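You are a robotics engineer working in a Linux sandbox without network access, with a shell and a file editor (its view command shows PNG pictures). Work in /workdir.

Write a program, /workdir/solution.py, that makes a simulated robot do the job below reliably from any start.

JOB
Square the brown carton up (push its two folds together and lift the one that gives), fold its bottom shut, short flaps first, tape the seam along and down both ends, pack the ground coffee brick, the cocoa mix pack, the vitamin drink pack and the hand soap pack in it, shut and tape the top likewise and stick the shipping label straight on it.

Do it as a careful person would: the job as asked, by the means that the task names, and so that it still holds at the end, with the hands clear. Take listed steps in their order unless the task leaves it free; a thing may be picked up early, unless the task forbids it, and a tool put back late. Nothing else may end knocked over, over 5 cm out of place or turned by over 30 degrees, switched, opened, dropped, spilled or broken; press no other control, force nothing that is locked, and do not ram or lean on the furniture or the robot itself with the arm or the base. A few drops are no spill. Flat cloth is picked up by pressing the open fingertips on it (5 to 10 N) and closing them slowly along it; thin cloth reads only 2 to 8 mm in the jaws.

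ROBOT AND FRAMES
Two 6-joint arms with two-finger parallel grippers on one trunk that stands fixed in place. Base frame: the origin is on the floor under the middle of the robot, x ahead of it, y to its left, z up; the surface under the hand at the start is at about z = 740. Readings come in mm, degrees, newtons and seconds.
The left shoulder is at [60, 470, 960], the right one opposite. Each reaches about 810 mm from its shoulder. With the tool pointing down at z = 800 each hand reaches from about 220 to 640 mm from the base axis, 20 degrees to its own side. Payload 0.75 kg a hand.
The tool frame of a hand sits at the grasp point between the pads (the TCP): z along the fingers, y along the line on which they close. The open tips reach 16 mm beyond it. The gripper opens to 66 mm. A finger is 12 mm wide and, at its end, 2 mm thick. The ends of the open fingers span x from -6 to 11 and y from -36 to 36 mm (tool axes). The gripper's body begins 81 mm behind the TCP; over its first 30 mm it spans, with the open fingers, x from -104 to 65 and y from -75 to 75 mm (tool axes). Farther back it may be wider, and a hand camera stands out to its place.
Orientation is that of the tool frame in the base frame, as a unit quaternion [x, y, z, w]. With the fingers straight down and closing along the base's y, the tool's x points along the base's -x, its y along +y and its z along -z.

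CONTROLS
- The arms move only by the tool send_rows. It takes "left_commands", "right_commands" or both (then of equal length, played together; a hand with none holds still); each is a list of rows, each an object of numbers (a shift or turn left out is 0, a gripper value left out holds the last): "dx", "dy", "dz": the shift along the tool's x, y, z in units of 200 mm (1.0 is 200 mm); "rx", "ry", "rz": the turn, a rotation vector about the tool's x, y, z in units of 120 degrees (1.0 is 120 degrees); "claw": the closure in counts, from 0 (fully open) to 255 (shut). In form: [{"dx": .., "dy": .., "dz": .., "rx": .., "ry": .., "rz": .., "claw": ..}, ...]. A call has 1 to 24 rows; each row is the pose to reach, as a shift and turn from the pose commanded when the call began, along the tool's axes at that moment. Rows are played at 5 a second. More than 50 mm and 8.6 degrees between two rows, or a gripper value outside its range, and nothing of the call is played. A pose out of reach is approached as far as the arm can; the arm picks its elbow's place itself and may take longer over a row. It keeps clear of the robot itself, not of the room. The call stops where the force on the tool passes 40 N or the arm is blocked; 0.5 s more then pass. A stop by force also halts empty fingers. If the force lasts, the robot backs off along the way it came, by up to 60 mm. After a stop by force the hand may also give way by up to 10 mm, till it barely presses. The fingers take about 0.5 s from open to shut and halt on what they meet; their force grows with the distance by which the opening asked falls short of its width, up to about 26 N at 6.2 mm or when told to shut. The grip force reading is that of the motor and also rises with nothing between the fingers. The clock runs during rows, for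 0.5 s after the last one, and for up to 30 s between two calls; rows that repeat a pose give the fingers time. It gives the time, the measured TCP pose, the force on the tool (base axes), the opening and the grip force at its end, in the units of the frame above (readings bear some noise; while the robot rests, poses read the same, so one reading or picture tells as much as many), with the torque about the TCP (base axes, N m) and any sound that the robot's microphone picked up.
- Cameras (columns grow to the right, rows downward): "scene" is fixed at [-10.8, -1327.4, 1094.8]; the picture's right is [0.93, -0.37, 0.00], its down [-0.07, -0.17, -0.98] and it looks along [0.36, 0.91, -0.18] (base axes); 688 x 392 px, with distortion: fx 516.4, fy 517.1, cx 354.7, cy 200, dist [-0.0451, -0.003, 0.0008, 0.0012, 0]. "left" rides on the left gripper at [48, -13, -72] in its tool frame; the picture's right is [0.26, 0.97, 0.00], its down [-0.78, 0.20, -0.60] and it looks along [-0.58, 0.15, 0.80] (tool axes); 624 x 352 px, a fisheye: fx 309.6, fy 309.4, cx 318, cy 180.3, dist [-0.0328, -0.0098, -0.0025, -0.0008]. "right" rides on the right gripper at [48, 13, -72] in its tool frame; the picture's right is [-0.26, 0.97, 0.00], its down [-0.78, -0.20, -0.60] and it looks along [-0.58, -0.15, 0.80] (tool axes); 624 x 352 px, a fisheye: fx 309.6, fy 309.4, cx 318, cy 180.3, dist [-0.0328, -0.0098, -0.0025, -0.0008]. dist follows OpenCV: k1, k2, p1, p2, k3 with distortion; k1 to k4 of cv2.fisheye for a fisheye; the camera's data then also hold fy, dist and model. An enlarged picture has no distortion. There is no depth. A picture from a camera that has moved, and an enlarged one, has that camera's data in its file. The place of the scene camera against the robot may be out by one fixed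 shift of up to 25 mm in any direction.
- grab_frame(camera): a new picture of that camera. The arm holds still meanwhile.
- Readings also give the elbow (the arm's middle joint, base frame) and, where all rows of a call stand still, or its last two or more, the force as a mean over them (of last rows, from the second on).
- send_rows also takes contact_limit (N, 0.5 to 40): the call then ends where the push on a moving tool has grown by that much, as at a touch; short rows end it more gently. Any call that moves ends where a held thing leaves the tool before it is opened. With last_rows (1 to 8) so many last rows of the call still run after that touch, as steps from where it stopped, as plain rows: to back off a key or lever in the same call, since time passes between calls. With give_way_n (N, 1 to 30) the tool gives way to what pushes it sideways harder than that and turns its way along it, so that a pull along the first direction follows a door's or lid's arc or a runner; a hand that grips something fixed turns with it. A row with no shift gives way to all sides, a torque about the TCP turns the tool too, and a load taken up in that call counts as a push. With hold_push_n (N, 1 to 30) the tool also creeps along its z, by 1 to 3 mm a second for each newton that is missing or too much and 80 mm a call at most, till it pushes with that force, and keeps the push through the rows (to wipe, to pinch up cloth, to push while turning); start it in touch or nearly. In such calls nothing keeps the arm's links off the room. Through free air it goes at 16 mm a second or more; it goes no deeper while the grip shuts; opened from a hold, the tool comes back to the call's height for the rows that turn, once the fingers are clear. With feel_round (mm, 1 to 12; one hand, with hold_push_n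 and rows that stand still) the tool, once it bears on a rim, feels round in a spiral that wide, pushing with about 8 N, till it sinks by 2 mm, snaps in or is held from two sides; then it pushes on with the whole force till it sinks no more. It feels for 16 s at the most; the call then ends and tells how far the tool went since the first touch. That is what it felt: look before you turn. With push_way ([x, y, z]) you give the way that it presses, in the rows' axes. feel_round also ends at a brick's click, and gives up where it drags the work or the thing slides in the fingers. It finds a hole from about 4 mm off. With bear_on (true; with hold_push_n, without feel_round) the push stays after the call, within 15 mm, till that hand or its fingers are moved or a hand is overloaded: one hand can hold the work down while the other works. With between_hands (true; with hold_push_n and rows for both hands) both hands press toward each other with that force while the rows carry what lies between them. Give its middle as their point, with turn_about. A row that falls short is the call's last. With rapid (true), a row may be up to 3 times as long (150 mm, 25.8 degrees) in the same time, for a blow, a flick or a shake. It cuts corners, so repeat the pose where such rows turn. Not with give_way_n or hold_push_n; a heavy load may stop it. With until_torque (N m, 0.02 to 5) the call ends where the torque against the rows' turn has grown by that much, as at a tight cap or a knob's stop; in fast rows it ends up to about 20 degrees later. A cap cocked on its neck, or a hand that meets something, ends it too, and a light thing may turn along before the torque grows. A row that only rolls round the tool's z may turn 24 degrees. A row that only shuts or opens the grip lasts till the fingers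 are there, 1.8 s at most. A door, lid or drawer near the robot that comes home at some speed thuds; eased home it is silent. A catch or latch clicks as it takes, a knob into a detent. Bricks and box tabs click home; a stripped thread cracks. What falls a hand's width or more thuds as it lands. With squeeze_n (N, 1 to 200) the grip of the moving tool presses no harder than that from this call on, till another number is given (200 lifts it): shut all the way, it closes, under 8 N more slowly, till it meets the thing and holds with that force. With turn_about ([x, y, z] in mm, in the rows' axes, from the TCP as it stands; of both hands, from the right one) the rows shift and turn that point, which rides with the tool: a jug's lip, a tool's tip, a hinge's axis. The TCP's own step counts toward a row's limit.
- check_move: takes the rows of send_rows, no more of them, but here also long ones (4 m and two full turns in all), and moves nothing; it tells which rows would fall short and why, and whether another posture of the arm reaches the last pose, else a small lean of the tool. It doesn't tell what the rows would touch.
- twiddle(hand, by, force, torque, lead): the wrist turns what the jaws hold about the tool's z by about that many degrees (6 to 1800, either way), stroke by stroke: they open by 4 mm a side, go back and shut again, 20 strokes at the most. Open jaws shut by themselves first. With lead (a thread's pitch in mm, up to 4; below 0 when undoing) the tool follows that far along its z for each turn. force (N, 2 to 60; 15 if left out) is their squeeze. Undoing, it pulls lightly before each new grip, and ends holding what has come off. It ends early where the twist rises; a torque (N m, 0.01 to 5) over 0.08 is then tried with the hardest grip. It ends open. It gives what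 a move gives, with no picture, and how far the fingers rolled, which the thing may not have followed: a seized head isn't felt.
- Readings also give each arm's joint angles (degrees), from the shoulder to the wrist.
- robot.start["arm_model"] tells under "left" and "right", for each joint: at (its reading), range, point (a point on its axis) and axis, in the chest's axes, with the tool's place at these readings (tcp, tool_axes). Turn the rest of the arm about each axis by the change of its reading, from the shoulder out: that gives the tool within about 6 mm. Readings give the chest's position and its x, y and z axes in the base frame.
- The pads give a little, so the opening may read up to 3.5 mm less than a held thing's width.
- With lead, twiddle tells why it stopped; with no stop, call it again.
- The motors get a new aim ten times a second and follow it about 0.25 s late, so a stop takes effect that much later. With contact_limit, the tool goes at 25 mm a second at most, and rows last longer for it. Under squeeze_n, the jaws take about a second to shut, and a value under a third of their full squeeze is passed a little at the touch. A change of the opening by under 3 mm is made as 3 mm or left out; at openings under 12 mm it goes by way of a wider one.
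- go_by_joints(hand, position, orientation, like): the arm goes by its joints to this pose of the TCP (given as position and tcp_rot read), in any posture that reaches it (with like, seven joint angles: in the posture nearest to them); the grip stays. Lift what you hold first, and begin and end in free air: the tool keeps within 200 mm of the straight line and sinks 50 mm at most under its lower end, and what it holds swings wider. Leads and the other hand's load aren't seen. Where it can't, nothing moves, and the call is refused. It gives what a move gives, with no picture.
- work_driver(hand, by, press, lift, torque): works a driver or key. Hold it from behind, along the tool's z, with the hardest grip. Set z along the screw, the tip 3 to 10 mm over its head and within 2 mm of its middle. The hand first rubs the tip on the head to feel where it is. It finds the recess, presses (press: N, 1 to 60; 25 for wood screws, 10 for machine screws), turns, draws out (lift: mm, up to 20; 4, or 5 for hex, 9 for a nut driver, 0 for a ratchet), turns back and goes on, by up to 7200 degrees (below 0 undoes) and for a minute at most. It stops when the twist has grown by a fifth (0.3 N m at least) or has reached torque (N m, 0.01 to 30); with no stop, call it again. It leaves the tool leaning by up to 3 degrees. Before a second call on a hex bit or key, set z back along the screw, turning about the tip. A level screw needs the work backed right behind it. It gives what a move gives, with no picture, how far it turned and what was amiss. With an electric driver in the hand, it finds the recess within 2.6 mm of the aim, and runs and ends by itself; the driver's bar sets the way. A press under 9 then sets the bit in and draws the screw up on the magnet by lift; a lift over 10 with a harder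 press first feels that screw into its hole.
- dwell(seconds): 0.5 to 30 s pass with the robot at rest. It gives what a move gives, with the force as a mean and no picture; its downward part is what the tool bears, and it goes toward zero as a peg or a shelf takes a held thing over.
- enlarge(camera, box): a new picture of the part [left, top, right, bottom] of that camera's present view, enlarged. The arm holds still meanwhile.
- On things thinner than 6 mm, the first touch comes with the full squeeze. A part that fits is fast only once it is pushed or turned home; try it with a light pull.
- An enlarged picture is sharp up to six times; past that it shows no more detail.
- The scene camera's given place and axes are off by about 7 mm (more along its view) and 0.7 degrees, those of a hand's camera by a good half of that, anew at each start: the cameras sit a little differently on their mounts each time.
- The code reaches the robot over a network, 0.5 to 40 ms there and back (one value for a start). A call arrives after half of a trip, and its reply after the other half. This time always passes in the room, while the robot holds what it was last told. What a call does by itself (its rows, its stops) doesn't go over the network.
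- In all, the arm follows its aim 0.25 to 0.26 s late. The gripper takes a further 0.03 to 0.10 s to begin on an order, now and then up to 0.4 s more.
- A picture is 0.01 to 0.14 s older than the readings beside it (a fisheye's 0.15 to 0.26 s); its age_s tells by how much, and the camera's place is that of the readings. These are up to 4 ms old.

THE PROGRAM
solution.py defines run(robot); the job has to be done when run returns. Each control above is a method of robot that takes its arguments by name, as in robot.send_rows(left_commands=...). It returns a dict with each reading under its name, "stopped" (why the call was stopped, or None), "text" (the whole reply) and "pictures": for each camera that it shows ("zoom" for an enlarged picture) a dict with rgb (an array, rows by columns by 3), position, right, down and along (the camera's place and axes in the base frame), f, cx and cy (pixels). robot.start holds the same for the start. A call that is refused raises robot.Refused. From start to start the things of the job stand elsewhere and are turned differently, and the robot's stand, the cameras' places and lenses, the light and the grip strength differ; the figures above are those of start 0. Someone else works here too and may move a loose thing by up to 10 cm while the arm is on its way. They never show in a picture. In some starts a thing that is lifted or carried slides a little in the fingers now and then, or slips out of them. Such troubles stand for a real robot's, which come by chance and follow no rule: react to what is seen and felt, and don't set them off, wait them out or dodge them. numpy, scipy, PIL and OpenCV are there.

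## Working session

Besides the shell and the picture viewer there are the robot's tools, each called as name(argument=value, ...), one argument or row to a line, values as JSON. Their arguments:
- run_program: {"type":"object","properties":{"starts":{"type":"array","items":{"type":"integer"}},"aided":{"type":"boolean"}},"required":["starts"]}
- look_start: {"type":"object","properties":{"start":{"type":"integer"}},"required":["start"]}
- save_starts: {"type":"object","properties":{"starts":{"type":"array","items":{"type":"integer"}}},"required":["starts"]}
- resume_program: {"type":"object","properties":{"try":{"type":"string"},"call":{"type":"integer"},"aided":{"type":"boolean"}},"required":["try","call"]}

Start 0 reads:
clock: 0.0
left_position: [352.0, 38.3, 991.9]
left_tcp_rot: [0.001, 1.0, 0.005, -0.003]
left_wrist_force: [-0.3, -0.1, 0.7]
left_ft_torque: [0.02, -0.03, 0.04]
left_grip_width: 65.9
left_grip_force: 0.1
left_joint angles: [55.9, 36.2, 0.0, 49.2, 0.0, 95.5, 55.8]
left_elbow: [185.9, 284.1, 1167.0]
right_position: [379.6, -288.7, 1071.9]
right_tcp_rot: [-0.001, 1.0, -0.003, -0.003]
right_wrist_force: [-0.2, 0.1, 0.0]
right_ft_torque: [-0.02, 0.0, -0.02]
right_grip_width: 65.9
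right_grip_force: 0.1
right_joint angles: [29.6, 1.9, 0.0, 85.4, -0.1, 93.2, 29.4]
right_elbow: [120.2, -436.1, 1258.2]
chest position: [-0.1, 0.0, 960.0]
chest axes: [[1.0, 0.0, 0.0], [0.0, 1.0, 0.0], [0.0, 0.0, 1.0]]
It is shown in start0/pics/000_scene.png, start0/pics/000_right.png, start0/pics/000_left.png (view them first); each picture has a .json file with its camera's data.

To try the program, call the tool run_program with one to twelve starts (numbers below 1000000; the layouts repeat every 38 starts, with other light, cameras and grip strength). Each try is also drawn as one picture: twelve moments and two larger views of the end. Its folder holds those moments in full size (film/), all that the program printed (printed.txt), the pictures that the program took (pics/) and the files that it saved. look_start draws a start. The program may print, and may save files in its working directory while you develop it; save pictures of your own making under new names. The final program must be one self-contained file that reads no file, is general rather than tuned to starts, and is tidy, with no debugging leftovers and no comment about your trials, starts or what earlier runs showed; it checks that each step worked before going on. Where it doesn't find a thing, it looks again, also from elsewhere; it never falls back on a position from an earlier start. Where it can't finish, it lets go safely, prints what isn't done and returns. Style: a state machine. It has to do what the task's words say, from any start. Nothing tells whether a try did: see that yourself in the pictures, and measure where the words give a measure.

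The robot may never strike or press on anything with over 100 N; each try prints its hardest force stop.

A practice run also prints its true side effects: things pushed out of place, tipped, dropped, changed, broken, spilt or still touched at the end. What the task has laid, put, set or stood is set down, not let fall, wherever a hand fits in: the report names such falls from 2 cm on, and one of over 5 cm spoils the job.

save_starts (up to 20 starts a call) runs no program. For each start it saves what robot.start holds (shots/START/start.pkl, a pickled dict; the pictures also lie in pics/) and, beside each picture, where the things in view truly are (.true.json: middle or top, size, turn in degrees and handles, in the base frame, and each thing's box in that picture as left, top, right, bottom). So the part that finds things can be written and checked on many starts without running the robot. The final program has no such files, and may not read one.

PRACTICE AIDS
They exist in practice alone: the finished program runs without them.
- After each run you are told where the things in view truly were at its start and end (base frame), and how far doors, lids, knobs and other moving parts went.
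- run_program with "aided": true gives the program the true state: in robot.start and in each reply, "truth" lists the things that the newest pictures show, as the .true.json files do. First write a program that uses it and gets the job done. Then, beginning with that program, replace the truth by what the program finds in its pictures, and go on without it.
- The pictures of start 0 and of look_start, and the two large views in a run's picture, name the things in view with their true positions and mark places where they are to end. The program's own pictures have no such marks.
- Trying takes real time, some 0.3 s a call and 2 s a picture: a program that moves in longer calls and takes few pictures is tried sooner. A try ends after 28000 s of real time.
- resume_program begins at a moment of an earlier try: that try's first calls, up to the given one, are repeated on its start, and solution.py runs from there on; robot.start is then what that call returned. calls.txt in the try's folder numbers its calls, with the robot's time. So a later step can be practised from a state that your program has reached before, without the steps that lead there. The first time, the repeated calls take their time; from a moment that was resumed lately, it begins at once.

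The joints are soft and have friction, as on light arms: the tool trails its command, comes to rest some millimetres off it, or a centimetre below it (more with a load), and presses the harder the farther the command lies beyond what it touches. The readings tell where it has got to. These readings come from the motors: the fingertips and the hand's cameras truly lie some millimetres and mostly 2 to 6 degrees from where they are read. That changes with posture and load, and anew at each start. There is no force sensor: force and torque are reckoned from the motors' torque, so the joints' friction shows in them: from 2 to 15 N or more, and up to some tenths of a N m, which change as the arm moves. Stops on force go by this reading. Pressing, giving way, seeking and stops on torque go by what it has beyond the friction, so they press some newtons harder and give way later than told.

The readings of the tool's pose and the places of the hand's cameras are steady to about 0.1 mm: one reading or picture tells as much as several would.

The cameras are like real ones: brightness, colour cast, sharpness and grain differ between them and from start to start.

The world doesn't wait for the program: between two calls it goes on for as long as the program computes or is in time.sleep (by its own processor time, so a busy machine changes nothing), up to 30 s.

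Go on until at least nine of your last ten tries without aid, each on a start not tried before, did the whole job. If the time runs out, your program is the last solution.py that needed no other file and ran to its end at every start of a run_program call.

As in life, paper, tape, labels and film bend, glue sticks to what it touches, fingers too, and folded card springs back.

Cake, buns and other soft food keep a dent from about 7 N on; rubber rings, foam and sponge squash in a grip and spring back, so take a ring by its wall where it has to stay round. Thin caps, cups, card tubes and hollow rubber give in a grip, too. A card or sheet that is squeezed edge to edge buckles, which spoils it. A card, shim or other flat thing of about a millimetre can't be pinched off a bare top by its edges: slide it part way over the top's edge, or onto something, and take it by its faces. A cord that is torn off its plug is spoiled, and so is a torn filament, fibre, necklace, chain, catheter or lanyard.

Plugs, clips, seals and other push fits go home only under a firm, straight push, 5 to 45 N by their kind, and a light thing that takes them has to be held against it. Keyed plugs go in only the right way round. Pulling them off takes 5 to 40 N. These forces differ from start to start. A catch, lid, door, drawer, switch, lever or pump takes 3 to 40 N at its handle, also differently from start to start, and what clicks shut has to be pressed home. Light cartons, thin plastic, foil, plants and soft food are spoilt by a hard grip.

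```bash
cd /workdir && ls -laR . | head -50 && nproc && free -g && python3 -V && cat start0/pics/*.json
```

```text
.:
total 16
drwxr-xr-x  4 agent agent 4096 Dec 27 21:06 .
drwxr-xr-x 22 root  root  4096 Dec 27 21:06 ..
drwxr-xr-x  2 agent agent 4096 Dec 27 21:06 pics
drwxr-xr-x  3 agent agent 4096 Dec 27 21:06 start0

./pics:
total 8
drwxr-xr-x 2 agent agent 4096 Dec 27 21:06 .
drwxr-xr-x 4 agent agent 4096 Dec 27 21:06 ..

./start0:
total 12
drwxr-xr-x 3 agent agent 4096 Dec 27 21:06 .
drwxr-xr-x 4 agent agent 4096 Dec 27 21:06 ..
drwxr-xr-x 2 agent agent 4096 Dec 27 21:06 pics

./start0/pics:
total 988
drwxr-xr-x 2 agent agent   4096 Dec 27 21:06 .
drwxr-xr-x 3 agent agent   4096 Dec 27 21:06 ..
-rw-r--r-- 1 agent agent    270 Jan  1  1970 000_left.json
-rw-r--r-- 1 agent agent 286975 Jan  1  1970 000_left.png
-rw-r--r-- 1 agent agent    277 Jan  1  1970 000_right.json
-rw-r--r-- 1 agent agent 336396 Jan  1  1970 000_right.png
-rw-r--r-- 1 agent agent    274 Jan  1  1970 000_scene.json
-rw-r--r-- 1 agent agent 356694 Jan  1  1970 000_scene.png
2
               total        used        free      shared  buff/cache   available
Mem:               3           0           3           0           0           3
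Swap:              0           0           0
Python 3.13.15
{"position": [304.2, 24.4, 1064.4], "right": [-0.2547, 0.967, 0.0122], "down": [0.78, 0.1979, 0.5936], "along": [0.5716, 0.1607, -0.8047], "f": 309.6, "cx": 318.0, "cy": 180.3, "fy": 309.4, "dist": [-0.0328, -0.0098, -0.0025, -0.0008], "model": "fisheye", "age_s": 0.23}{"position": [332.5, -274.7, 1144.4], "right": [0.2526, 0.9675, -0.0078], "down": [0.7804, -0.199, 0.5928], "along": [0.5721, -0.1558, -0.8052], "f": 309.6, "cx": 318.0, "cy": 180.3, "fy": 309.4, "dist": [-0.0328, -0.0098, -0.0025, -0.0008], "model": "fisheye", "age_s": 0.229}{"position": [-10.8, -1327.4, 1094.8], "right": [0.9293, -0.3694, 0.0], "down": [-0.0659, -0.1658, -0.984], "along": [0.3634, 0.9144, -0.1784], "f": 516.4, "cx": 354.7, "cy": 200.0, "fy": 517.1, "dist": [-0.0451, -0.003, 0.0008, 0.0012, 0], "model": "radial", "age_s": 0.03}
```

View /workdir/start0/pics/000_scene.png

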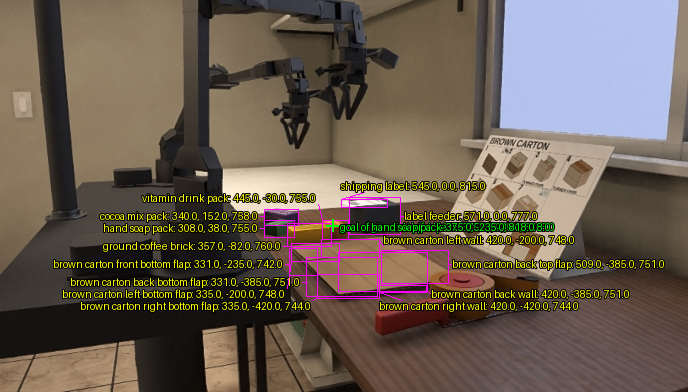

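View /workdir/start0/pics/000_right.png

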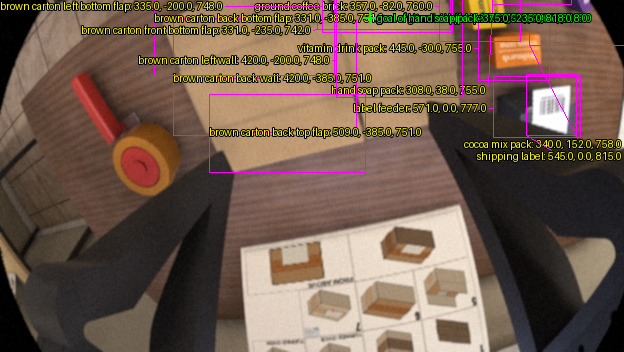

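View /workdir/start0/pics/000_left.png

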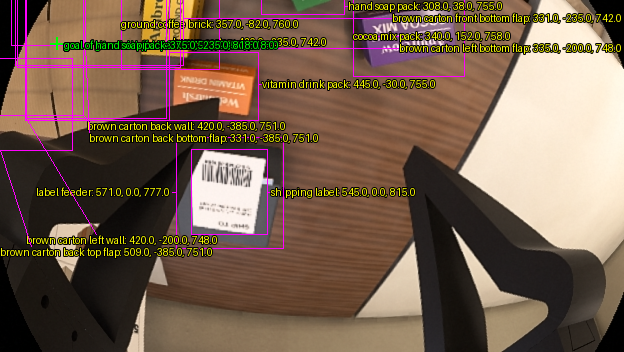

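save_starts(
  starts=[0,1,2,3,4,5,6,7,8,9,10,11,12,13,14,15,16,17,18,19],
)

```text
shots/0: start.pkl, pics/000_scene.true.json, pics/000_right.true.json, pics/000_left.true.json
shots/1: start.pkl, pics/000_scene.true.json, pics/000_right.true.json, pics/000_left.true.json
shots/2: start.pkl, pics/000_scene.true.json, pics/000_right.true.json, pics/000_left.true.json
shots/3: start.pkl, pics/000_scene.true.json, pics/000_right.true.json, pics/000_left.true.json
shots/4: start.pkl, pics/000_scene.true.json, pics/000_right.true.json, pics/000_left.true.json
shots/5: start.pkl, pics/000_scene.true.json, pics/000_right.true.json, pics/000_left.true.json
shots/6: start.pkl, pics/000_scene.true.json, pics/000_right.true.json, pics/000_left.true.json
shots/7: start.pkl, pics/000_scene.true.json, pics/000_right.true.json, pics/000_left.true.json
shots/8: start.pkl, pics/000_scene.true.json, pics/000_right.true.json, pics/000_left.true.json
shots/9: start.pkl, pics/000_scene.true.json, pics/000_right.true.json, pics/000_left.true.json
shots/10: start.pkl, pics/000_scene.true.json, pics/000_right.true.json, pics/000_left.true.json
shots/11: start.pkl, pics/000_scene.true.json, pics/000_right.true.json, pics/000_left.true.json
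shots/12: start.pkl, pics/000_scene.true.json, pics/000_right.true.json, pics/000_left.true.json
shots/13: start.pkl, pics/000_scene.true.json, pics/000_right.true.json, pics/000_left.true.json
shots/14: start.pkl, pics/000_scene.true.json, pics/000_right.true.json, pics/000_left.true.json
shots/15: start.pkl, pics/000_scene.true.json, pics/000_right.true.json, pics/000_left.true.json
shots/16: start.pkl, pics/000_scene.true.json, pics/000_right.true.json, pics/000_left.true.json
shots/17: start.pkl, pics/000_scene.true.json, pics/000_right.true.json, pics/000_left.true.json
shots/18: start.pkl, pics/000_scene.true.json, pics/000_right.true.json, pics/000_left.true.json
shots/19: start.pkl, pics/000_scene.true.json, pics/000_right.true.json, pics/000_left.true.json
```

```bash
cd /workdir && ls -R shots/0 && cat shots/0/pics/*scene*.true.json | python3 -m json.tool | head -300
```

```text
shots/0:
pics
start.pkl

shots/0/pics:
000_left.json
000_left.png
000_left.true.json
000_right.json
000_right.png
000_right.true.json
000_scene.json
000_scene.png
000_scene.true.json
{
    "time_s": 0.0,
    "things": [
        {
            "name": "brown carton",
            "centre": [
                420.0,
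                -235.0,
                742.0
            ],
            "size": [
                220.0,
                101.0,
                4.0
            ],
            "yaw": -90.0,
            "tilt": 0,
            "foot_top_z": [
                740.0,
                743.0
            ]
        },
        {
            "name": "ground coffee brick",
            "centre": [
                357.0,
                -82.0,
                760.0
            ],
            "size": [
                100.0,
                52.0,
                40.0
            ],
            "yaw": -180.0,
            "tilt": 0,
            "foot_top_z": [
                740.0,
                780.0
            ],
            "box": [
                287,
                223,
                331,
                246
            ]
        },
        {
            "name": "brown carton inside",
            "top": [
                375.0,
                -235.0,
                818.0
            ],
            "size": [
                208.0,
                138.0
            ],
            "yaw": -90.0
        },
        {
            "name": "cocoa mix pack",
            "centre": [
                340.0,
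                152.0,
                758.0
            ],
            "size": [
                95.0,
                52.0,
                36.0
            ],
            "yaw": -61.0,
            "tilt": 0,
            "foot_top_z": [
                740.0,
                776.0
            ],
            "box": [
                264,
                209,
                298,
                225
            ]
        },
        {
            "name": "vitamin drink pack",
            "centre": [
                445.0,
                -30.0,
                755.0
            ],
            "size": [
                85.0,
                45.0,
                30.0
            ],
            "yaw": -90.0,
            "tilt": 0,
            "foot_top_z": [
                740.0,
                770.0
            ],
            "box": [
                322,
                220,
                348,
                239
            ]
        },
        {
            "name": "hand soap pack",
            "centre": [
                308.0,
                38.0,
                755.0
            ],
            "size": [
                70.0,
                45.0,
                30.0
            ],
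            "yaw": -145.0,
            "tilt": 0,
            "foot_top_z": [
                740.0,
                770.0
            ],
            "box": [
                264,
                220,
                294,
                237
            ]
        },
        {
            "name": "shipping label",
            "centre": [
                545.0,
                0.0,
                815.0
            ],
            "size": [
                76.0,
                114.0,
                0.0
            ],
            "yaw": -90.0,
            "tilt": 0,
            "foot_top_z": [
                814.0,
                816.0
            ],
            "box": [
                341,
                199,
                387,
                207
            ]
        },
        {
            "name": "label feeder",
            "centre": [
                571.0,
                0.0,
                777.0
            ],
            "size": [
                120.0,
                118.0,
                75.0
            ],
            "yaw": -90.0,
            "tilt": 0,
            "foot_top_z": [
                740.0,
                815.0
            ],
            "box": [
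                349,
                197,
                400,
                234
            ]
        },
        {
            "name": "brown carton back wall",
            "centre": [
                420.0,
                -385.0,
                751.0
            ],
            "moves": "turns",
            "axis": [
                -1.0,
                0.0,
                0.0
            ],
            "pivot": [
                420.0,
                -495.0,
                749.0
            ],
            "now": 178.0,
            "shut_open": [
                90.0,
                0.0
            ],
            "box": [
                338,
                252,
                427,
                291
            ]
        },
        {
            "name": "brown carton back bottom flap",
            "centre": [
                331.0,
                -385.0,
                751.0
            ],
            "handles": [
                [
                    301.0,
                    -421.0,
                    751.0
                ]
            ],
            "moves": "turns",
            "axis": [
                0.0,
                -1.0,
                0.0
            ],
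            "pivot": [
                369.0,
                -385.0,
                751.0
            ],
            "now": 0.0,
            "shut_open": [
                90.0,
                0.0
            ],
            "box": [
                306,
                257,
                377,
                296
            ]
        },
        {
            "name": "brown carton front bottom flap",
            "centre": [
                331.0,
                -235.0,
                742.0
            ],
            "handles": [
                [
                    301.0,
                    -199.0,
                    742.0
                ]
            ],
            "moves": "turns",
            "axis": [
                0.0,
                1.0,
                0.0
            ],
            "pivot": [
                369.0,
                -235.0,
                742.0
            ],
            "now": 0.0,
            "shut_open": [
                90.0,
                0.0
            ],
            "box": [
                289,
                248,
                317,
                275
            ]
        },
        {
            "name": "brown carton left wall",
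            "centre": [
                420.0,
                -200.0,
                748.0
            ],
            "moves": "turns",
            "axis": [
                -1.0,
                0.0,
```

```bash
cd /workdir && cat > showtrue.py <<'E'
import json,sys
d=json.load(open(sys.argv[1]))
for k,v in d.items():
    if k!='things': print(k,v)
for t in d['things']:
    t=dict(t); t.pop('box',None); print(json.dumps(t).replace('"',''))
E
python3 showtrue.py shots/0/pics/000_scene.true.json | tail -n +9; python3 - <<'E'
import pickle
s=pickle.load(open('shots/0/start.pkl','rb'))
for k,v in s.items():
    if k=='pictures':
        for c,p in v.items(): print(c,{a:(b if a!='rgb' else b.shape) for a,b in p.items()})
    else: print(k,':',v)
E
python3 -c "
import json
names=set()
for c in ['scene','left','right']:
    for t in json.load(open(f'/workdir/shots/0/pics/000_{c}.true.json'))['things']: names.add(t['name'])
print(names)"; pip list 2>/dev/null
```

```text
{name: label feeder, centre: [571.0, 0.0, 777.0], size: [120.0, 118.0, 75.0], yaw: -90.0, tilt: 0, foot_top_z: [740.0, 815.0]}
{name: brown carton back wall, centre: [420.0, -385.0, 751.0], moves: turns, axis: [-1.0, 0.0, 0.0], pivot: [420.0, -495.0, 749.0], now: 178.0, shut_open: [90.0, 0.0]}
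{name: brown carton back bottom flap, centre: [331.0, -385.0, 751.0], handles: [[301.0, -421.0, 751.0]], moves: turns, axis: [0.0, -1.0, 0.0], pivot: [369.0, -385.0, 751.0], now: 0.0, shut_open: [90.0, 0.0]}
{name: brown carton front bottom flap, centre: [331.0, -235.0, 742.0], handles: [[301.0, -199.0, 742.0]], moves: turns, axis: [0.0, 1.0, 0.0], pivot: [369.0, -235.0, 742.0], now: 0.0, shut_open: [90.0, 0.0]}
{name: brown carton left wall, centre: [420.0, -200.0, 748.0], moves: turns, axis: [-1.0, 0.0, 0.0], pivot: [420.0, -275.0, 749.0], now: 2.0, shut_open: [90.0, 0.0]}
{name: brown carton left bottom flap, centre: [335.0, -200.0, 748.0], handles: [[305.0, -224.0, 749.0]], moves: turns, axis: [0.0, -1.0, 0.03], pivot: [373.0, -200.0, 748.0], now: 0.0, shut_open: [90.0, 0.0]}
{name: brown carton right wall, centre: [420.0, -420.0, 744.0], moves: turns, axis: [-1.0, 0.0, 0.0], pivot: [420.0, -345.0, 743.0], now: 2.0, shut_open: [90.0, 0.0]}
{name: brown carton right bottom flap, centre: [335.0, -420.0, 744.0], handles: [[305.0, -396.0, 744.0]], moves: turns, axis: [0.0, 1.0, -0.03], pivot: [373.0, -420.0, 744.0], now: -0.0, shut_open: [90.0, 0.0]}
{name: brown carton back top flap, centre: [509.0, -385.0, 751.0], handles: [[539.0, -385.0, 751.0]], moves: turns, axis: [0.0, 1.0, 0.0], pivot: [471.0, -385.0, 751.0], now: 0.0, shut_open: [90.0, 0.0]}
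stopped : None
text : clock: 0.0
left_position: [352.0, 38.3, 991.9]
left_tcp_rot: [0.001, 1.0, 0.005, -0.003]
left_wrist_force: [-0.3, -0.1, 0.7]
left_ft_torque: [0.02, -0.03, 0.04]
left_grip_width: 65.9
left_grip_force: 0.1
left_joint angles: [55.9, 36.2, 0.0, 49.2, 0.0, 95.5, 55.8]
left_elbow: [185.9, 284.1, 1167.0]
right_position: [379.6, -288.7, 1071.9]
right_tcp_rot: [-0.001, 1.0, -0.003, -0.003]
right_wrist_force: [-0.2, 0.1, 0.0]
right_ft_torque: [-0.02, 0.0, -0.02]
right_grip_width: 65.9
right_grip_force: 0.1
right_joint angles: [29.6, 1.9, 0.0, 85.4, -0.1, 93.2, 29.4]
right_elbow: [120.2, -436.1, 1258.2]
chest position: [-0.1, 0.0, 960.0]
chest axes: [[1.0, 0.0, 0.0], [0.0, 1.0, 0.0], [0.0, 0.0, 1.0]]
clock : 0.0
left_position : [352.0, 38.3, 991.9]
left_tcp_rot : [0.001, 1.0, 0.005, -0.003]
left_wrist_force : [-0.3, -0.1, 0.7]
left_ft_torque : [0.02, -0.03, 0.04]
left_grip_width : 65.9
left_grip_force : 0.1
left_joint angles : [55.9, 36.2, 0.0, 49.2, 0.0, 95.5, 55.8]
left_elbow : [185.9, 284.1, 1167.0]
right_position : [379.6, -288.7, 1071.9]
right_tcp_rot : [-0.001, 1.0, -0.003, -0.003]
right_wrist_force : [-0.2, 0.1, 0.0]
right_ft_torque : [-0.02, 0.0, -0.02]
right_grip_width : 65.9
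right_grip_force : 0.1
right_joint angles : [29.6, 1.9, 0.0, 85.4, -0.1, 93.2, 29.4]
right_elbow : [120.2, -436.1, 1258.2]
chest position : [-0.1, 0.0, 960.0]
chest axes : [[1.0, 0.0, 0.0], [0.0, 1.0, 0.0], [0.0, 0.0, 1.0]]
scene {'position': array([  -10.8, -1327.4,  1094.8]), 'right': array([ 0.9293, -0.3694,  0.    ]), 'down': array([-0.0659, -0.1658, -0.984 ]), 'along': array([ 0.3634,  0.9144, -0.1784]), 'f': 516.4, 'cx': 354.7, 'cy': 200.0, 'fy': 517.1, 'dist': array([-0.0451, -0.003 ,  0.0008,  0.0012,  0.    ]), 'model': 'radial', 'age_s': 0.03, 'rgb': (392, 688, 3)}
right {'position': array([ 332.5, -274.7, 1144.4]), 'right': array([ 0.2526,  0.9675, -0.0078]), 'down': array([ 0.7804, -0.199 ,  0.5928]), 'along': array([ 0.5721, -0.1558, -0.8052]), 'f': 309.6, 'cx': 318.0, 'cy': 180.3, 'fy': 309.4, 'dist': array([-0.0328, -0.0098, -0.0025, -0.0008]), 'model': 'fisheye', 'age_s': 0.229, 'rgb': (352, 624, 3)}
left {'position': array([ 304.2,   24.4, 1064.4]), 'right': array([-0.2547,  0.967 ,  0.0122]), 'down': array([0.78  , 0.1979, 0.5936]), 'along': array([ 0.5716,  0.1607, -0.8047]), 'f': 309.6, 'cx': 318.0, 'cy': 180.3, 'fy': 309.4, 'dist': array([-0.0328, -0.0098, -0.0025, -0.0008]), 'model': 'fisheye', 'age_s': 0.23, 'rgb': (352, 624, 3)}
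arm_model : {'left': {'at': [55.93, 36.15, 0.0, 49.16, 0.03, 95.49, 55.76], 'range': [[-175.0, 175.0], [-104.0, 70.0], [0.0, 0.0], [2.0, 178.0], [-175.0, 175.0], [-105.0, 126.0], [-175.0, 175.0]], 'point': [[60.0, 470.0, -48.1], [60.0, 470.0, 0.0], [60.0, 470.0, 0.0], [186.1, 283.6, 207.1], [297.8, 118.4, 223.4], [353.6, 35.9, 231.6], [352.7, 37.1, 126.9]], 'axis': [[0.0, 0.0, -1.0], [0.8283, 0.5602, 0.0], [0.0, 0.0, 0.0], [0.8283, 0.5602, 0.0], [-0.5583, 0.8256, -0.0817], [0.8284, 0.5602, -0.0005], [0.0082, -0.0113, 0.9999]], 'slides': [False, False, False, False, False, False, False], 'tcp': [352.0, 38.2, 31.9], 'tool_axes': [[-1.0, 0.0022, 0.0075], [0.0023, 0.9999, 0.0113], [-0.0074, 0.0113, -0.9999]]}, 'right': {'at': [29.61, 1.92, 0.0, 85.4, -0.06, 93.24, 29.41], 'range': [[-175.0, 175.0], [-104.0, 70.0], [0.0, 0.0], [2.0, 178.0], [-175.0, 175.0], [-105.0, 126.0], [-175.0, 175.0]], 'point': [[60.0, -470.0, -48.0], [60.0, -470.0, 0.0], [60.0, -470.0, 0.0], [120.5, -435.6, 297.8], [294.2, -336.9, 307.2], [381.0, -287.6, 311.8], [380.2, -288.2, 207.1]], 'axis': [[0.0, 0.0, 1.0], [-0.4941, 0.8694, 0.0], [0.0, 0.0, 0.0], [-0.4941, 0.8694, 0.0], [0.8685, 0.4935, 0.0467], [-0.494, 0.8694, -0.0011], [-0.0081, -0.0058, -1.0]], 'slides': [False, False, False, False, False, False, False], 'tcp': [379.5, -288.7, 112.1], 'tool_axes': [[-1.0, -0.0025, 0.0073], [-0.0026, 1.0, -0.0058], [-0.0073, -0.0058, -1.0]]}}
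{'brown carton left bottom flap', 'brown carton back wall', 'brown carton inside', 'shipping label', 'brown carton front bottom flap', 'label feeder', 'hand soap pack', 'brown carton right wall', 'brown carton', 'ground coffee brick', 'brown carton right bottom flap', 'cocoa mix pack', 'brown carton back top flap', 'vitamin drink pack', 'brown carton left wall', 'brown carton back bottom flap'}
```

View /workdir/shots/0/pics/000_scene.png

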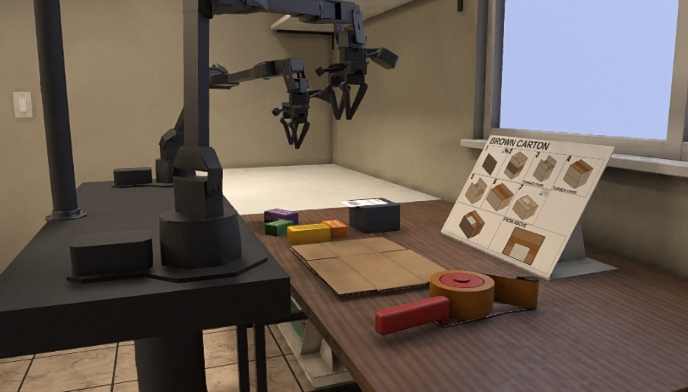

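```bash
cd /workdir && python3 - <<'E'
from PIL import Image
for cam,name in [('scene','a'),('right','b')]:
    ims=[Image.open(f'shots/{i}/pics/000_{cam}.png') for i in range(1,13)]
    w,h=ims[0].size
    S=Image.new('RGB',(w*3,h*4))
    for i,im in enumerate(ims): S.paste(im,((i%3)*w,(i//3)*h))
    S.save(f'pics/sheet_{name}.png')
import json,glob,pickle
for i in range(20):
    T={}
    for c in ['scene','left','right']:
        for t in json.load(open(f'shots/{i}/pics/000_{c}.true.json'))['things']: T[t['name']]=t
    s=pickle.load(open(f'shots/{i}/start.pkl','rb'))
    print(i, s['left_position'],s['right_position'],s['chest position'], s['pictures']['scene']['position'])
    print('   ',' | '.join(f"{n} {t.get('centre',t.get('top'))} {t.get('size')} {t.get('yaw')}" for n,t in T.items() if 'moves' not in t).replace('.0',''))
E
cat > solution.py <<'E'
def run(robot):
    robot.enlarge(camera='scene', box=[430,125,630,290])
    robot.enlarge(camera='scene', box=[470,135,590,215])
    robot.enlarge(camera='scene', box=[440,180,570,280])
    robot.enlarge(camera='scene', box=[360,250,560,350])
    robot.enlarge(camera='scene', box=[280,220,460,310])
    robot.enlarge(camera='scene', box=[320,185,420,245])
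    robot.enlarge(camera='right', box=[50,50,220,210])
    robot.enlarge(camera='right', box=[230,190,500,350])
    r=robot.enlarge(camera='left', box=[160,130,300,260])
    print(r['text'])
    print({k:v for k,v in r['pictures']['zoom'].items() if k!='rgb'}, r['pictures']['zoom']['rgb'].shape)
E
```

```text
0 [352.0, 38.3, 991.9] [379.6, -288.7, 1071.9] [-0.1, 0.0, 960.0] [  -10.8 -1327.4  1094.8]
    brown carton [420, -235, 742] [220, 101, 4] -90 | ground coffee brick [357, -82, 760] [100, 52, 40] -180 | brown carton inside [375, -235, 818] [208, 138] -90 | cocoa mix pack [340, 152, 758] [95, 52, 36] -61 | vitamin drink pack [445, -30, 755] [85, 45, 30] -90 | hand soap pack [308, 38, 755] [70, 45, 30] -145 | shipping label [545, 0, 815] [76, 114, 0] -90 | label feeder [571, 0, 777] [120, 118, 75] -90
1 [373.8, 187.8, 1006.5] [373.2, -189.1, 999.1] [0.0, -0.1, 960.0] [ 134.8  671.4 1136.1]
    brown carton [376, -158, 742] [220, 101, 4] -96 | ground coffee brick [384, 50, 760] [100, 52, 40] -168 | brown carton inside [331, -153, 818] [208, 138] -96 | cocoa mix pack [295, 154, 758] [95, 52, 36] 106 | vitamin drink pack [415, 155, 755] [85, 45, 30] 139 | hand soap pack [520, 242, 755] [70, 45, 30] 55 | shipping label [534, 83, 815] [76, 114, 0] -103 | label feeder [560, 78, 777] [120, 118, 75] -103
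2 [289.8, 17.7, 1046.4] [348.4, -386.3, 1046.7] [0.1, -0.2, 960.1] [-228.7  334.3 1218. ]
    brown carton [406, -326, 742] [220, 101, 4] -102 | ground coffee brick [336, -91, 760] [100, 52, 40] 156 | brown carton inside [363, -316, 818] [208, 138] -102 | cocoa mix pack [331, 96, 758] [95, 52, 36] -79 | vitamin drink pack [446, -118, 755] [85, 45, 30] -96 | hand soap pack [454, 99, 755] [70, 45, 30] -102 | shipping label [537, -42, 815] [76, 114, 0] -95 | label feeder [563, -44, 777] [120, 118, 75] -95
3 [280.8, 74.4, 1079.6] [376.7, -180.8, 997.2] [-0.1, -0.1, 960.0] [ 169.2 -882.5 1248. ]
    brown carton [420, -185, 742] [220, 101, 4] -90 | ground coffee brick [315, 70, 760] [100, 52, 40] 140 | brown carton inside [375, -185, 818] [208, 138] -90 | cocoa mix pack [320, 167, 758] [95, 52, 36] -4 | vitamin drink pack [447, -21, 755] [85, 45, 30] -7 | hand soap pack [457, 192, 755] [70, 45, 30] -129 | shipping label [545, 50, 815] [76, 114, 0] -90
4 [342.9, 88.6, 999.0] [356.3, -219.5, 1053.5] [-0.0, -0.0, 960.0] [ 145.   692.7 1101.4]
    brown carton [328, -158, 742] [220, 101, 4] -72 | ground coffee brick [342, 27, 760] [100, 52, 40] -19 | brown carton inside [285, -172, 818] [208, 138] -72 | cocoa mix pack [216, 130, 758] [95, 52, 36] -87 | vitamin drink pack [327, 227, 755] [85, 45, 30] 149 | hand soap pack [417, 124, 755] [70, 45, 30] -6 | shipping label [542, 39, 815] [76, 114, 0] -83 | label feeder [568, 42, 777] [120, 118, 75] -83
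5 [319.1, 154.1, 1051.8] [331.0, -126.0, 1053.1] [-0.1, -0.0, 960.0] [ 207.4 -929.6 1097.1]
    brown carton [414, -76, 742] [220, 101, 4] -67 | ground coffee brick [351, 153, 760] [100, 52, 40] 85 | brown carton inside [373, -93, 818] [208, 138] -67 | cocoa mix pack [387, 307, 758] [95, 52, 36] 129 | vitamin drink pack [478, 152, 755] [85, 45, 30] 86 | hand soap pack [585, 290, 755] [70, 45, 30] -43 | shipping label [643, 143, 815] [76, 114, 0] -72
6 [288.3, 34.0, 1037.8] [337.5, -247.1, 1052.4] [-0.1, 0.0, 959.9] [ -12.  -941.9 1225.2]
    brown carton [450, -263, 742] [220, 101, 4] -78 | ground coffee brick [326, -60, 760] [100, 52, 40] 19 | brown carton inside [406, -272, 818] [208, 138] -78 | cocoa mix pack [316, 46, 758] [95, 52, 36] -158 | vitamin drink pack [435, 65, 755] [85, 45, 30] 141 | hand soap pack [317, 169, 755] [70, 45, 30] 8 | shipping label [589, -33, 815] [76, 114, 0] -122
7 [261.4, 125.4, 1076.7] [384.2, -164.8, 983.4] [0.2, 0.0, 960.1] [  58.9 -802.6 1202.2]
    brown carton [384, -114, 742] [220, 101, 4] -75 | ground coffee brick [351, 131, 760] [100, 52, 40] -41 | brown carton inside [341, -125, 818] [208, 138] -75 | cocoa mix pack [363, 274, 758] [95, 52, 36] -157 | vitamin drink pack [486, 156, 755] [85, 45, 30] 175 | hand soap pack [556, 236, 755] [70, 45, 30] 24 | shipping label [651, 111, 815] [76, 114, 0] -103
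8 [368.0, 198.9, 1041.0] [327.7, -133.3, 1001.0] [-0.2, 0.1, 960.1] [-168.3  425.6 1223.5]
    brown carton [478, -128, 742] [220, 101, 4] -116 | ground coffee brick [313, 79, 760] [100, 52, 40] -5 | brown carton inside [438, -108, 818] [208, 138] -116 | cocoa mix pack [305, 197, 758] [95, 52, 36] 96 | vitamin drink pack [424, 95, 755] [85, 45, 30] -67 | hand soap pack [556, 200, 755] [70, 45, 30] -63 | shipping label [582, 77, 815] [76, 114, 0] -92
9 [400.1, 248.8, 1006.1] [289.0, -27.0, 1066.9] [0.0, 0.1, 959.8] [ 211.3 -750.9 1072.7]
    brown carton [468, -40, 742] [220, 101, 4] -77 | ground coffee brick [324, 148, 760] [100, 52, 40] -87 | brown carton inside [425, -50, 818] [208, 138] -77 | cocoa mix pack [317, 331, 758] [95, 52, 36] 101 | vitamin drink pack [435, 164, 755] [85, 45, 30] -99 | hand soap pack [412, 307, 755] [70, 45, 30] -136 | shipping label [552, 179, 815] [76, 114, 0] -72 | label feeder [576, 187, 777] [120, 118, 75] -72
10 [284.9, 55.4, 1078.9] [362.4, -209.4, 1035.8] [0.0, 0.1, 960.0] [ 304.8   99.7 1696. ]
    ground coffee brick [343, -39, 760] [100, 52, 40] 64 | brown carton inside [456, -205, 818] [208, 138] -92 | cocoa mix pack [369, 133, 758] [95, 52, 36] -84 | vitamin drink pack [469, 3, 755] [85, 45, 30] 89 | hand soap pack [564, 131, 755] [70, 45, 30] 123 | shipping label [563, -12, 815] [76, 114, 0] -85 | label feeder [589, -10, 777] [120, 118, 75] -85
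11 [321.7, 148.3, 1017.8] [326.7, -136.1, 1019.6] [0.1, 0.1, 960.2] [  14.  1006.3 1327.2]
    brown carton [358, -165, 742] [220, 101, 4] -88 | ground coffee brick [326, 97, 760] [100, 52, 40] -12 | brown carton inside [313, -166, 818] [208, 138] -88 | cocoa mix pack [373, 266, 758] [95, 52, 36] -152 | vitamin drink pack [445, 105, 755] [85, 45, 30] -93 | hand soap pack [567, 220, 755] [70, 45, 30] -121 | shipping label [526, 96, 815] [76, 114, 0] -90 | label feeder [552, 97, 777] [120, 118, 75] -90
12 [365.3, 204.3, 986.4] [283.5, -62.5, 1072.5] [-0.0, -0.0, 959.9] [  -56.5 -1078.5  1222.8]
    brown carton [470, -85, 742] [220, 101, 4] -90 | ground coffee brick [385, 110, 760] [100, 52, 40] 0 | brown carton inside [425, -85, 818] [208, 138] -90 | cocoa mix pack [438, 194, 758] [95, 52, 36] 169 | vitamin drink pack [494, 92, 755] [85, 45, 30] -73 | hand soap pack [433, 276, 755] [70, 45, 30] 1 | shipping label [595, 150, 815] [76, 114, 0] -90 | label feeder [621, 150, 777] [120, 118, 75] -90
13 [277.1, 86.0, 1077.4] [412.0, -211.3, 983.7] [0.1, 0.1, 960.0] [ 294.  -857.8 1192.9]
    brown carton [380, -203, 742] [220, 101, 4] 23 | ground coffee brick [338, 23, 760] [100, 52, 40] 2 | brown carton inside [398, -244, 818] [208, 138] 23 | cocoa mix pack [322, 152, 758] [95, 52, 36] -155 | vitamin drink pack [494, 144, 755] [85, 45, 30] 96 | hand soap pack [437, 304, 755] [70, 45, 30] -178 | shipping label [603, 86, 815] [76, 114, 0] -110
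14 [478.7, 333.7, 973.6] [280.6, -73.4, 1038.0] [0.1, -0.2, 959.9] [ 241.  -844.4 1055.1]
    brown carton [338, -68, 742] [220, 101, 4] -85 | ground coffee brick [367, 167, 760] [100, 52, 40] -177 | brown carton inside [294, -72, 818] [208, 138] -85 | cocoa mix pack [313, 273, 758] [95, 52, 36] 100 | vitamin drink pack [449, 264, 755] [85, 45, 30] -8 | hand soap pack [510, 396, 755] [70, 45, 30] -66 | shipping label [575, 182, 815] [76, 114, 0] -101 | label feeder [600, 177, 777] [120, 118, 75] -101
15 [328.2, 133.5, 1029.1] [312.5, -167.6, 1044.9] [0.0, -0.1, 959.9] [  90.6 -835.4 1099.1]
    ground coffee brick [379, 73, 760] [100, 52, 40] -82 | brown carton inside [485, -157, 818] [208, 138] -93 | cocoa mix pack [357, 206, 758] [95, 52, 36] 74 | vitamin drink pack [534, 32, 755] [85, 45, 30] 45 | hand soap pack [517, 145, 755] [70, 45, 30] -134 | shipping label [656, 88, 815] [76, 114, 0] -113 | label feeder [680, 77, 777] [120, 118, 75] -113
16 [364.5, 264.6, 1028.9] [280.9, -71.7, 1045.8] [-0.1, 0.0, 960.1] [ 293.3 -790.8 1259.3]
    brown carton [382, -60, 742] [220, 101, 4] -104 | ground coffee brick [313, 179, 760] [100, 52, 40] -39 | brown carton inside [339, -50, 818] [208, 138] -104 | cocoa mix pack [402, 303, 758] [95, 52, 36] 110 | vitamin drink pack [446, 150, 755] [85, 45, 30] -83 | hand soap pack [546, 369, 755] [70, 45, 30] -124 | shipping label [545, 171, 815] [76, 114, 0] -108 | label feeder [569, 163, 777] [120, 118, 75] -108
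17 [335.9, 111.6, 1001.0] [317.3, -156.9, 1072.2] [0.1, -0.2, 959.9] [-197.8  472.4 1268.9]
    brown carton [404, -144, 742] [220, 101, 4] -105 | ground coffee brick [481, 189, 760] [100, 52, 40] -108 | brown carton inside [361, -133, 818] [208, 138] -105 | cocoa mix pack [291, 173, 758] [95, 52, 36] 89 | vitamin drink pack [412, 71, 755] [85, 45, 30] 70 | hand soap pack [386, 225, 755] [70, 45, 30] -101 | shipping label [611, 62, 815] [76, 114, 0] -56 | label feeder [632, 77, 777] [120, 118, 75] -56
18 [427.2, 235.4, 986.2] [373.9, -186.7, 1023.0] [-0.2, -0.1, 959.9] [ 294.2 -891.8 1168. ]
    brown carton [420, -135, 742] [220, 101, 4] -90 | ground coffee brick [335, 60, 760] [100, 52, 40] 0 | brown carton inside [375, -135, 818] [208, 138] -90 | cocoa mix pack [321, 220, 758] [95, 52, 36] 137 | vitamin drink pack [428, 107, 755] [85, 45, 30] -84 | hand soap pack [451, 198, 755] [70, 45, 30] 174 | shipping label [545, 100, 815] [76, 114, 0] -90 | label feeder [571, 100, 777] [120, 118, 75] -90
19 [447.0, 278.0, 1000.3] [399.7, -121.9, 970.7] [0.1, 0.0, 959.8] [ 166.  -787.1 1191.1]
    brown carton [470, -85, 742] [220, 101, 4] -90 | ground coffee brick [341, 121, 760] [100, 52, 40] 0 | brown carton inside [425, -85, 818] [208, 138] -90 | cocoa mix pack [356, 246, 758] [95, 52, 36] -80 | vitamin drink pack [490, 235, 755] [85, 45, 30] 71 | hand soap pack [603, 275, 755] [70, 45, 30] -60 | shipping label [595, 150, 815] [76, 114, 0] -90
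```

View /workdir/pics/sheet_a.png

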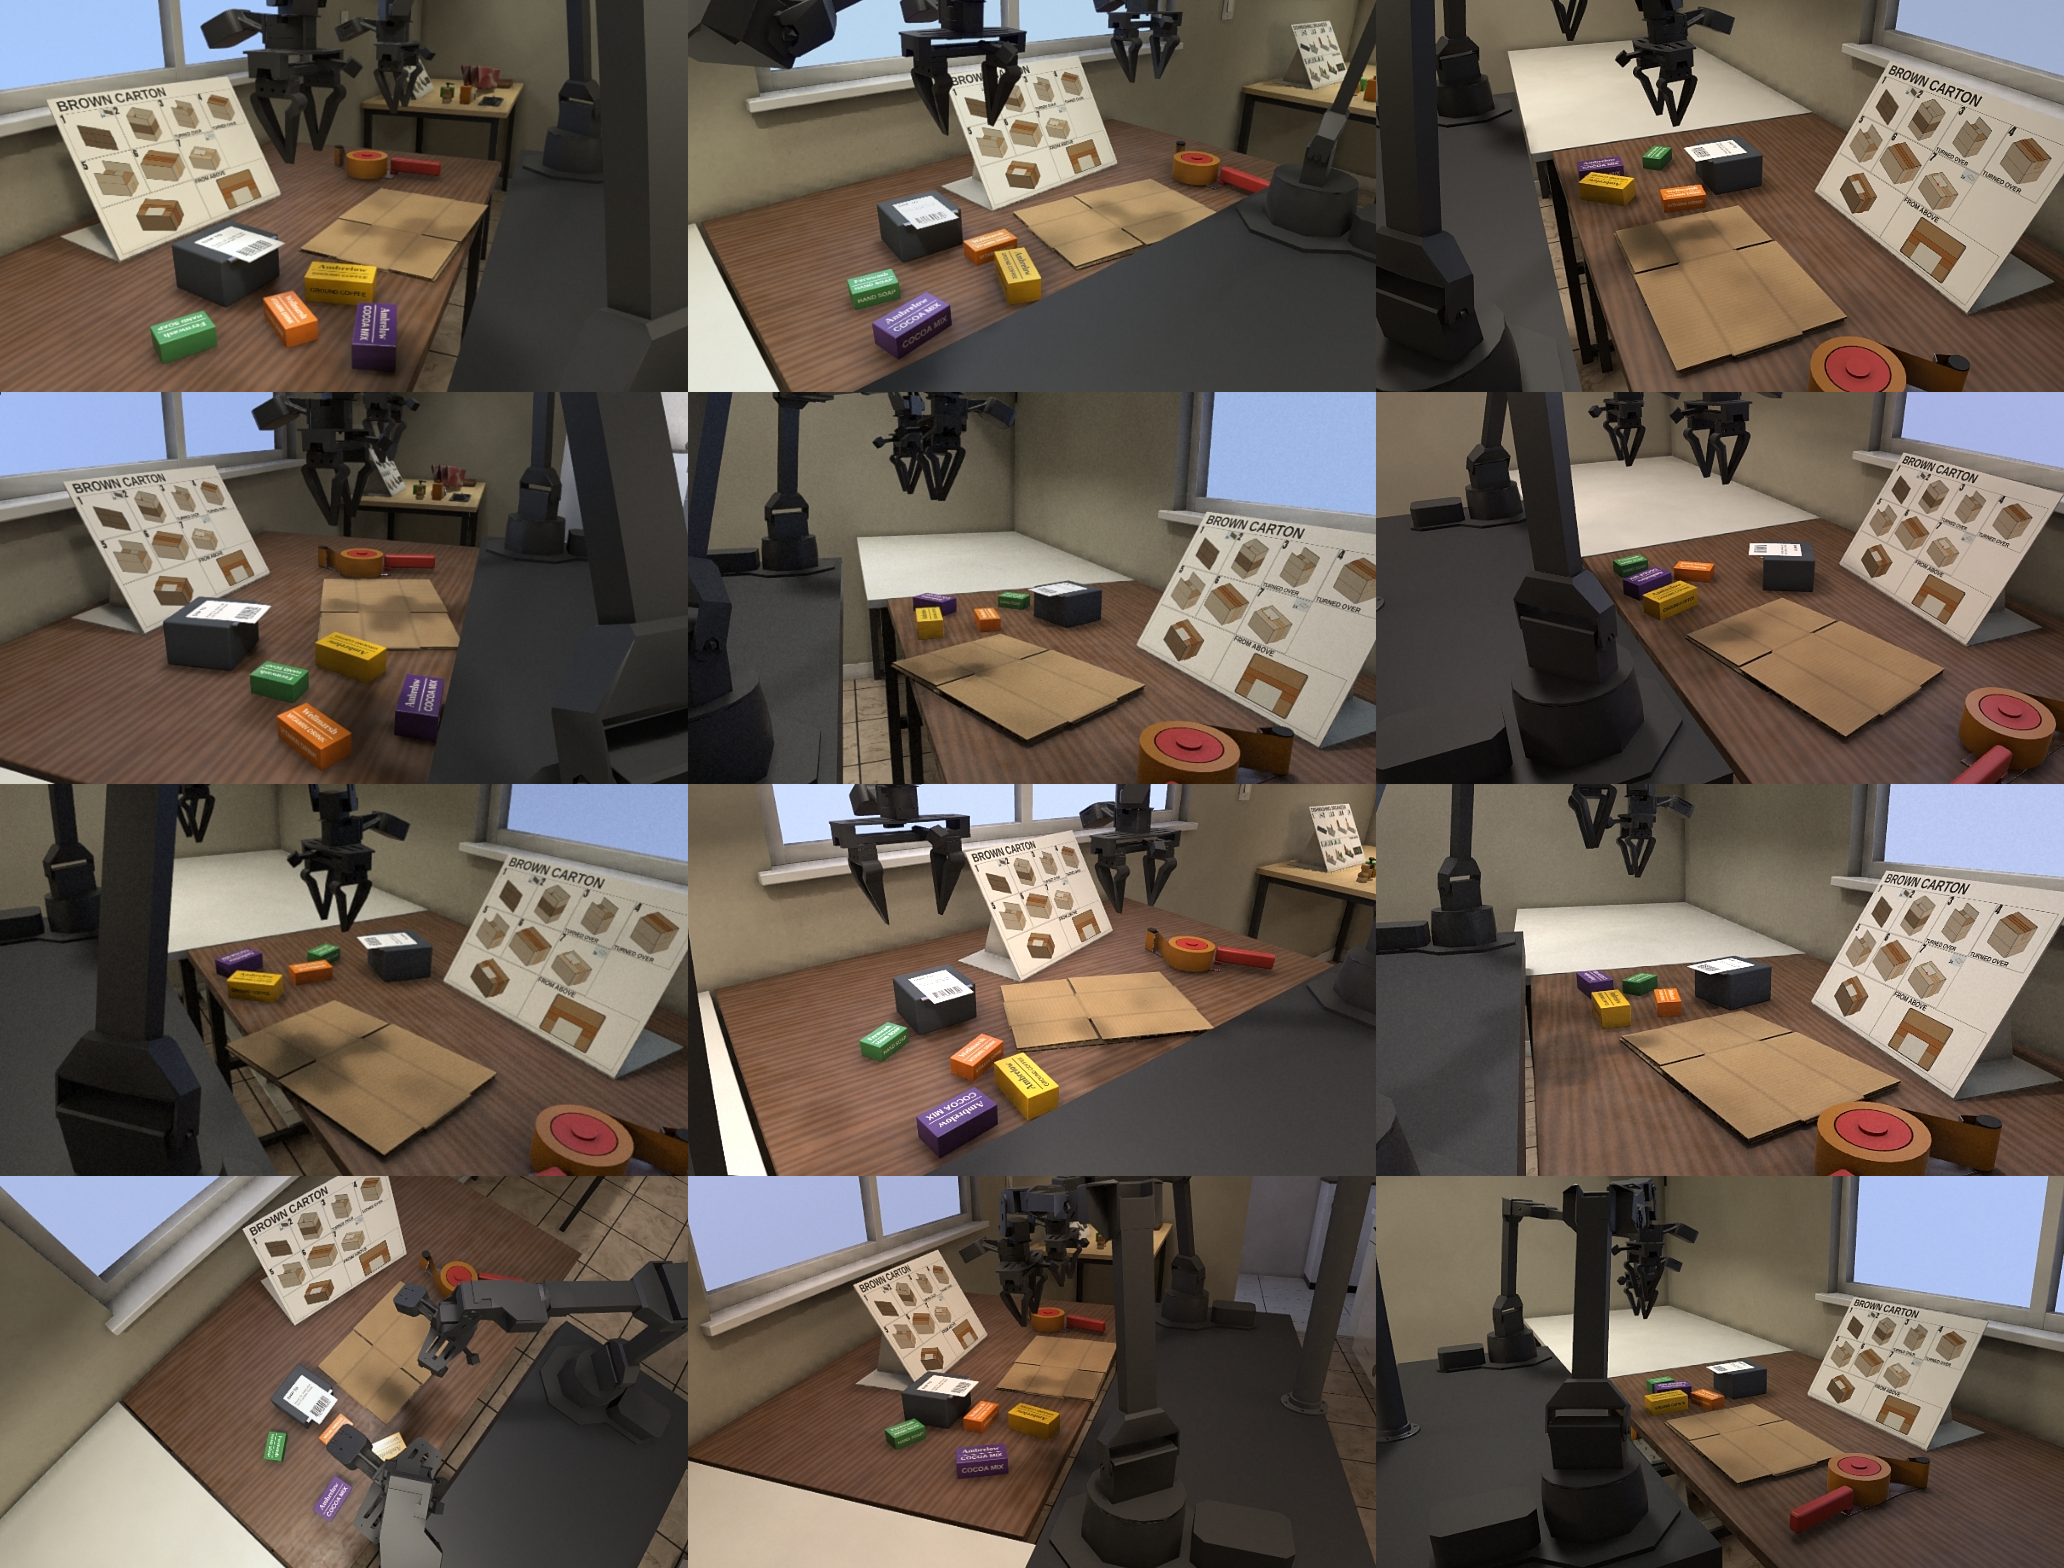

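run_program(
  starts=[0],
  aided=true,
)

```text
start 0: the program ran to its end; ended at 0 s after 9 calls; force stops 0; side effects: none; picture: runs/002_start0/film.png
truly, at the start (base frame, mm): brown carton middle [420.0, -235.0, 742.0], turned -90.0 degrees; ground coffee brick middle [357.0, -82.0, 760.0], turned -180.0 degrees; brown carton inside top [375.0, -235.0, 818.0], turned -90.0 degrees; cocoa mix pack middle [340.0, 152.0, 758.0], turned -61.0 degrees; vitamin drink pack middle [445.0, -30.0, 755.0], turned -90.0 degrees; hand soap pack middle [308.0, 38.0, 755.0], turned -145.0 degrees; shipping label middle [545.0, 0.0, 815.0], turned -90.0 degrees; label feeder middle [571.0, 0.0, 777.0], turned -90.0 degrees; brown carton back wall middle [420.0, -385.0, 751.0], turned to 178.0 degrees (shut 90.0, open 0.0); brown carton back bottom flap middle [331.0, -385.0, 751.0], turned to 0.0 degrees (shut 90.0, open 0.0); brown carton front bottom flap middle [331.0, -235.0, 742.0], turned to 0.0 degrees (shut 90.0, open 0.0); brown carton left wall middle [420.0, -200.0, 748.0], turned to 2.0 degrees (shut 90.0, open 0.0); brown carton left bottom flap middle [335.0, -200.0, 748.0], turned to 0.0 degrees (shut 90.0, open 0.0); brown carton right wall middle [420.0, -420.0, 744.0], turned to 2.0 degrees (shut 90.0, open 0.0); brown carton right bottom flap middle [335.0, -420.0, 744.0], turned to -0.0 degrees (shut 90.0, open 0.0); brown carton back top flap middle [509.0, -385.0, 751.0], turned to 0.0 degrees (shut 90.0, open 0.0)
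truly, at the end (base frame, mm): brown carton middle [420.0, -235.0, 742.0], turned -90.0 degrees; ground coffee brick middle [357.0, -82.0, 760.0], turned -180.0 degrees; brown carton inside top [375.0, -235.0, 818.0], turned -90.0 degrees; cocoa mix pack middle [340.0, 152.0, 758.0], turned -61.0 degrees; vitamin drink pack middle [445.0, -30.0, 755.0], turned -90.0 degrees; hand soap pack middle [308.0, 38.0, 755.0], turned -145.0 degrees; shipping label middle [545.0, 0.0, 815.0], turned -90.0 degrees; label feeder middle [571.0, 0.0, 777.0], turned -90.0 degrees; brown carton back wall middle [420.0, -385.0, 751.0], turned to 178.0 degrees (shut 90.0, open 0.0); brown carton back bottom flap middle [331.0, -385.0, 751.0], turned to 0.0 degrees (shut 90.0, open 0.0); brown carton front bottom flap middle [331.0, -235.0, 742.0], turned to 0.0 degrees (shut 90.0, open 0.0); brown carton left wall middle [420.0, -200.0, 748.0], turned to 2.0 degrees (shut 90.0, open 0.0); brown carton left bottom flap middle [335.0, -200.0, 748.0], turned to 0.0 degrees (shut 90.0, open 0.0); brown carton right wall middle [420.0, -420.0, 744.0], turned to 2.0 degrees (shut 90.0, open 0.0); brown carton right bottom flap middle [335.0, -420.0, 744.0], turned to -0.0 degrees (shut 90.0, open 0.0); brown carton back top flap middle [509.0, -385.0, 751.0], turned to 0.0 degrees (shut 90.0, open 0.0)
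truly, parts that move: brown carton back wall turns from 90 (shut) to 0 (open) degrees: 178 at the start, 178 to 178 on the way, 178 at the end; brown carton back bottom flap turns from 90 (shut) to 0 (open) degrees: 0 at the start, 0 to 0 on the way, 0 at the end; brown carton front bottom flap turns from 90 (shut) to 0 (open) degrees: 0 at the start, 0 to 0 on the way, 0 at the end; brown carton left wall turns from 90 (shut) to 0 (open) degrees: 2 at the start, 2 to 2 on the way, 2 at the end; brown carton left bottom flap turns from 90 (shut) to 0 (open) degrees: 0 at the start, 0 to 0 on the way, 0 at the end; brown carton right wall turns from 90 (shut) to 0 (open) degrees: 2 at the start, 2 to 2 on the way, 2 at the end; brown carton right bottom flap turns from 90 (shut) to 0 (open) degrees: -0 at the start, -0 to -0 on the way, -0 at the end; brown carton back top flap turns from 90 (shut) to 0 (open) degrees: 0 at the start, 0 to 0 on the way, 0 at the end
3.84 times; it has an f, cx and cy of its own
{'position': array([ 304.2,   24.1, 1063.4]), 'right': array([-0.2546,  0.967 ,  0.0136]), 'down': array([0.7806, 0.1972, 0.5931]), 'along': array([ 0.5708,  0.1615, -0.8051]), 'f': 1188.7, 'cx': 692.9, 'cy': 245.2, 'age_s': 0.223} (624, 624, 3)
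```

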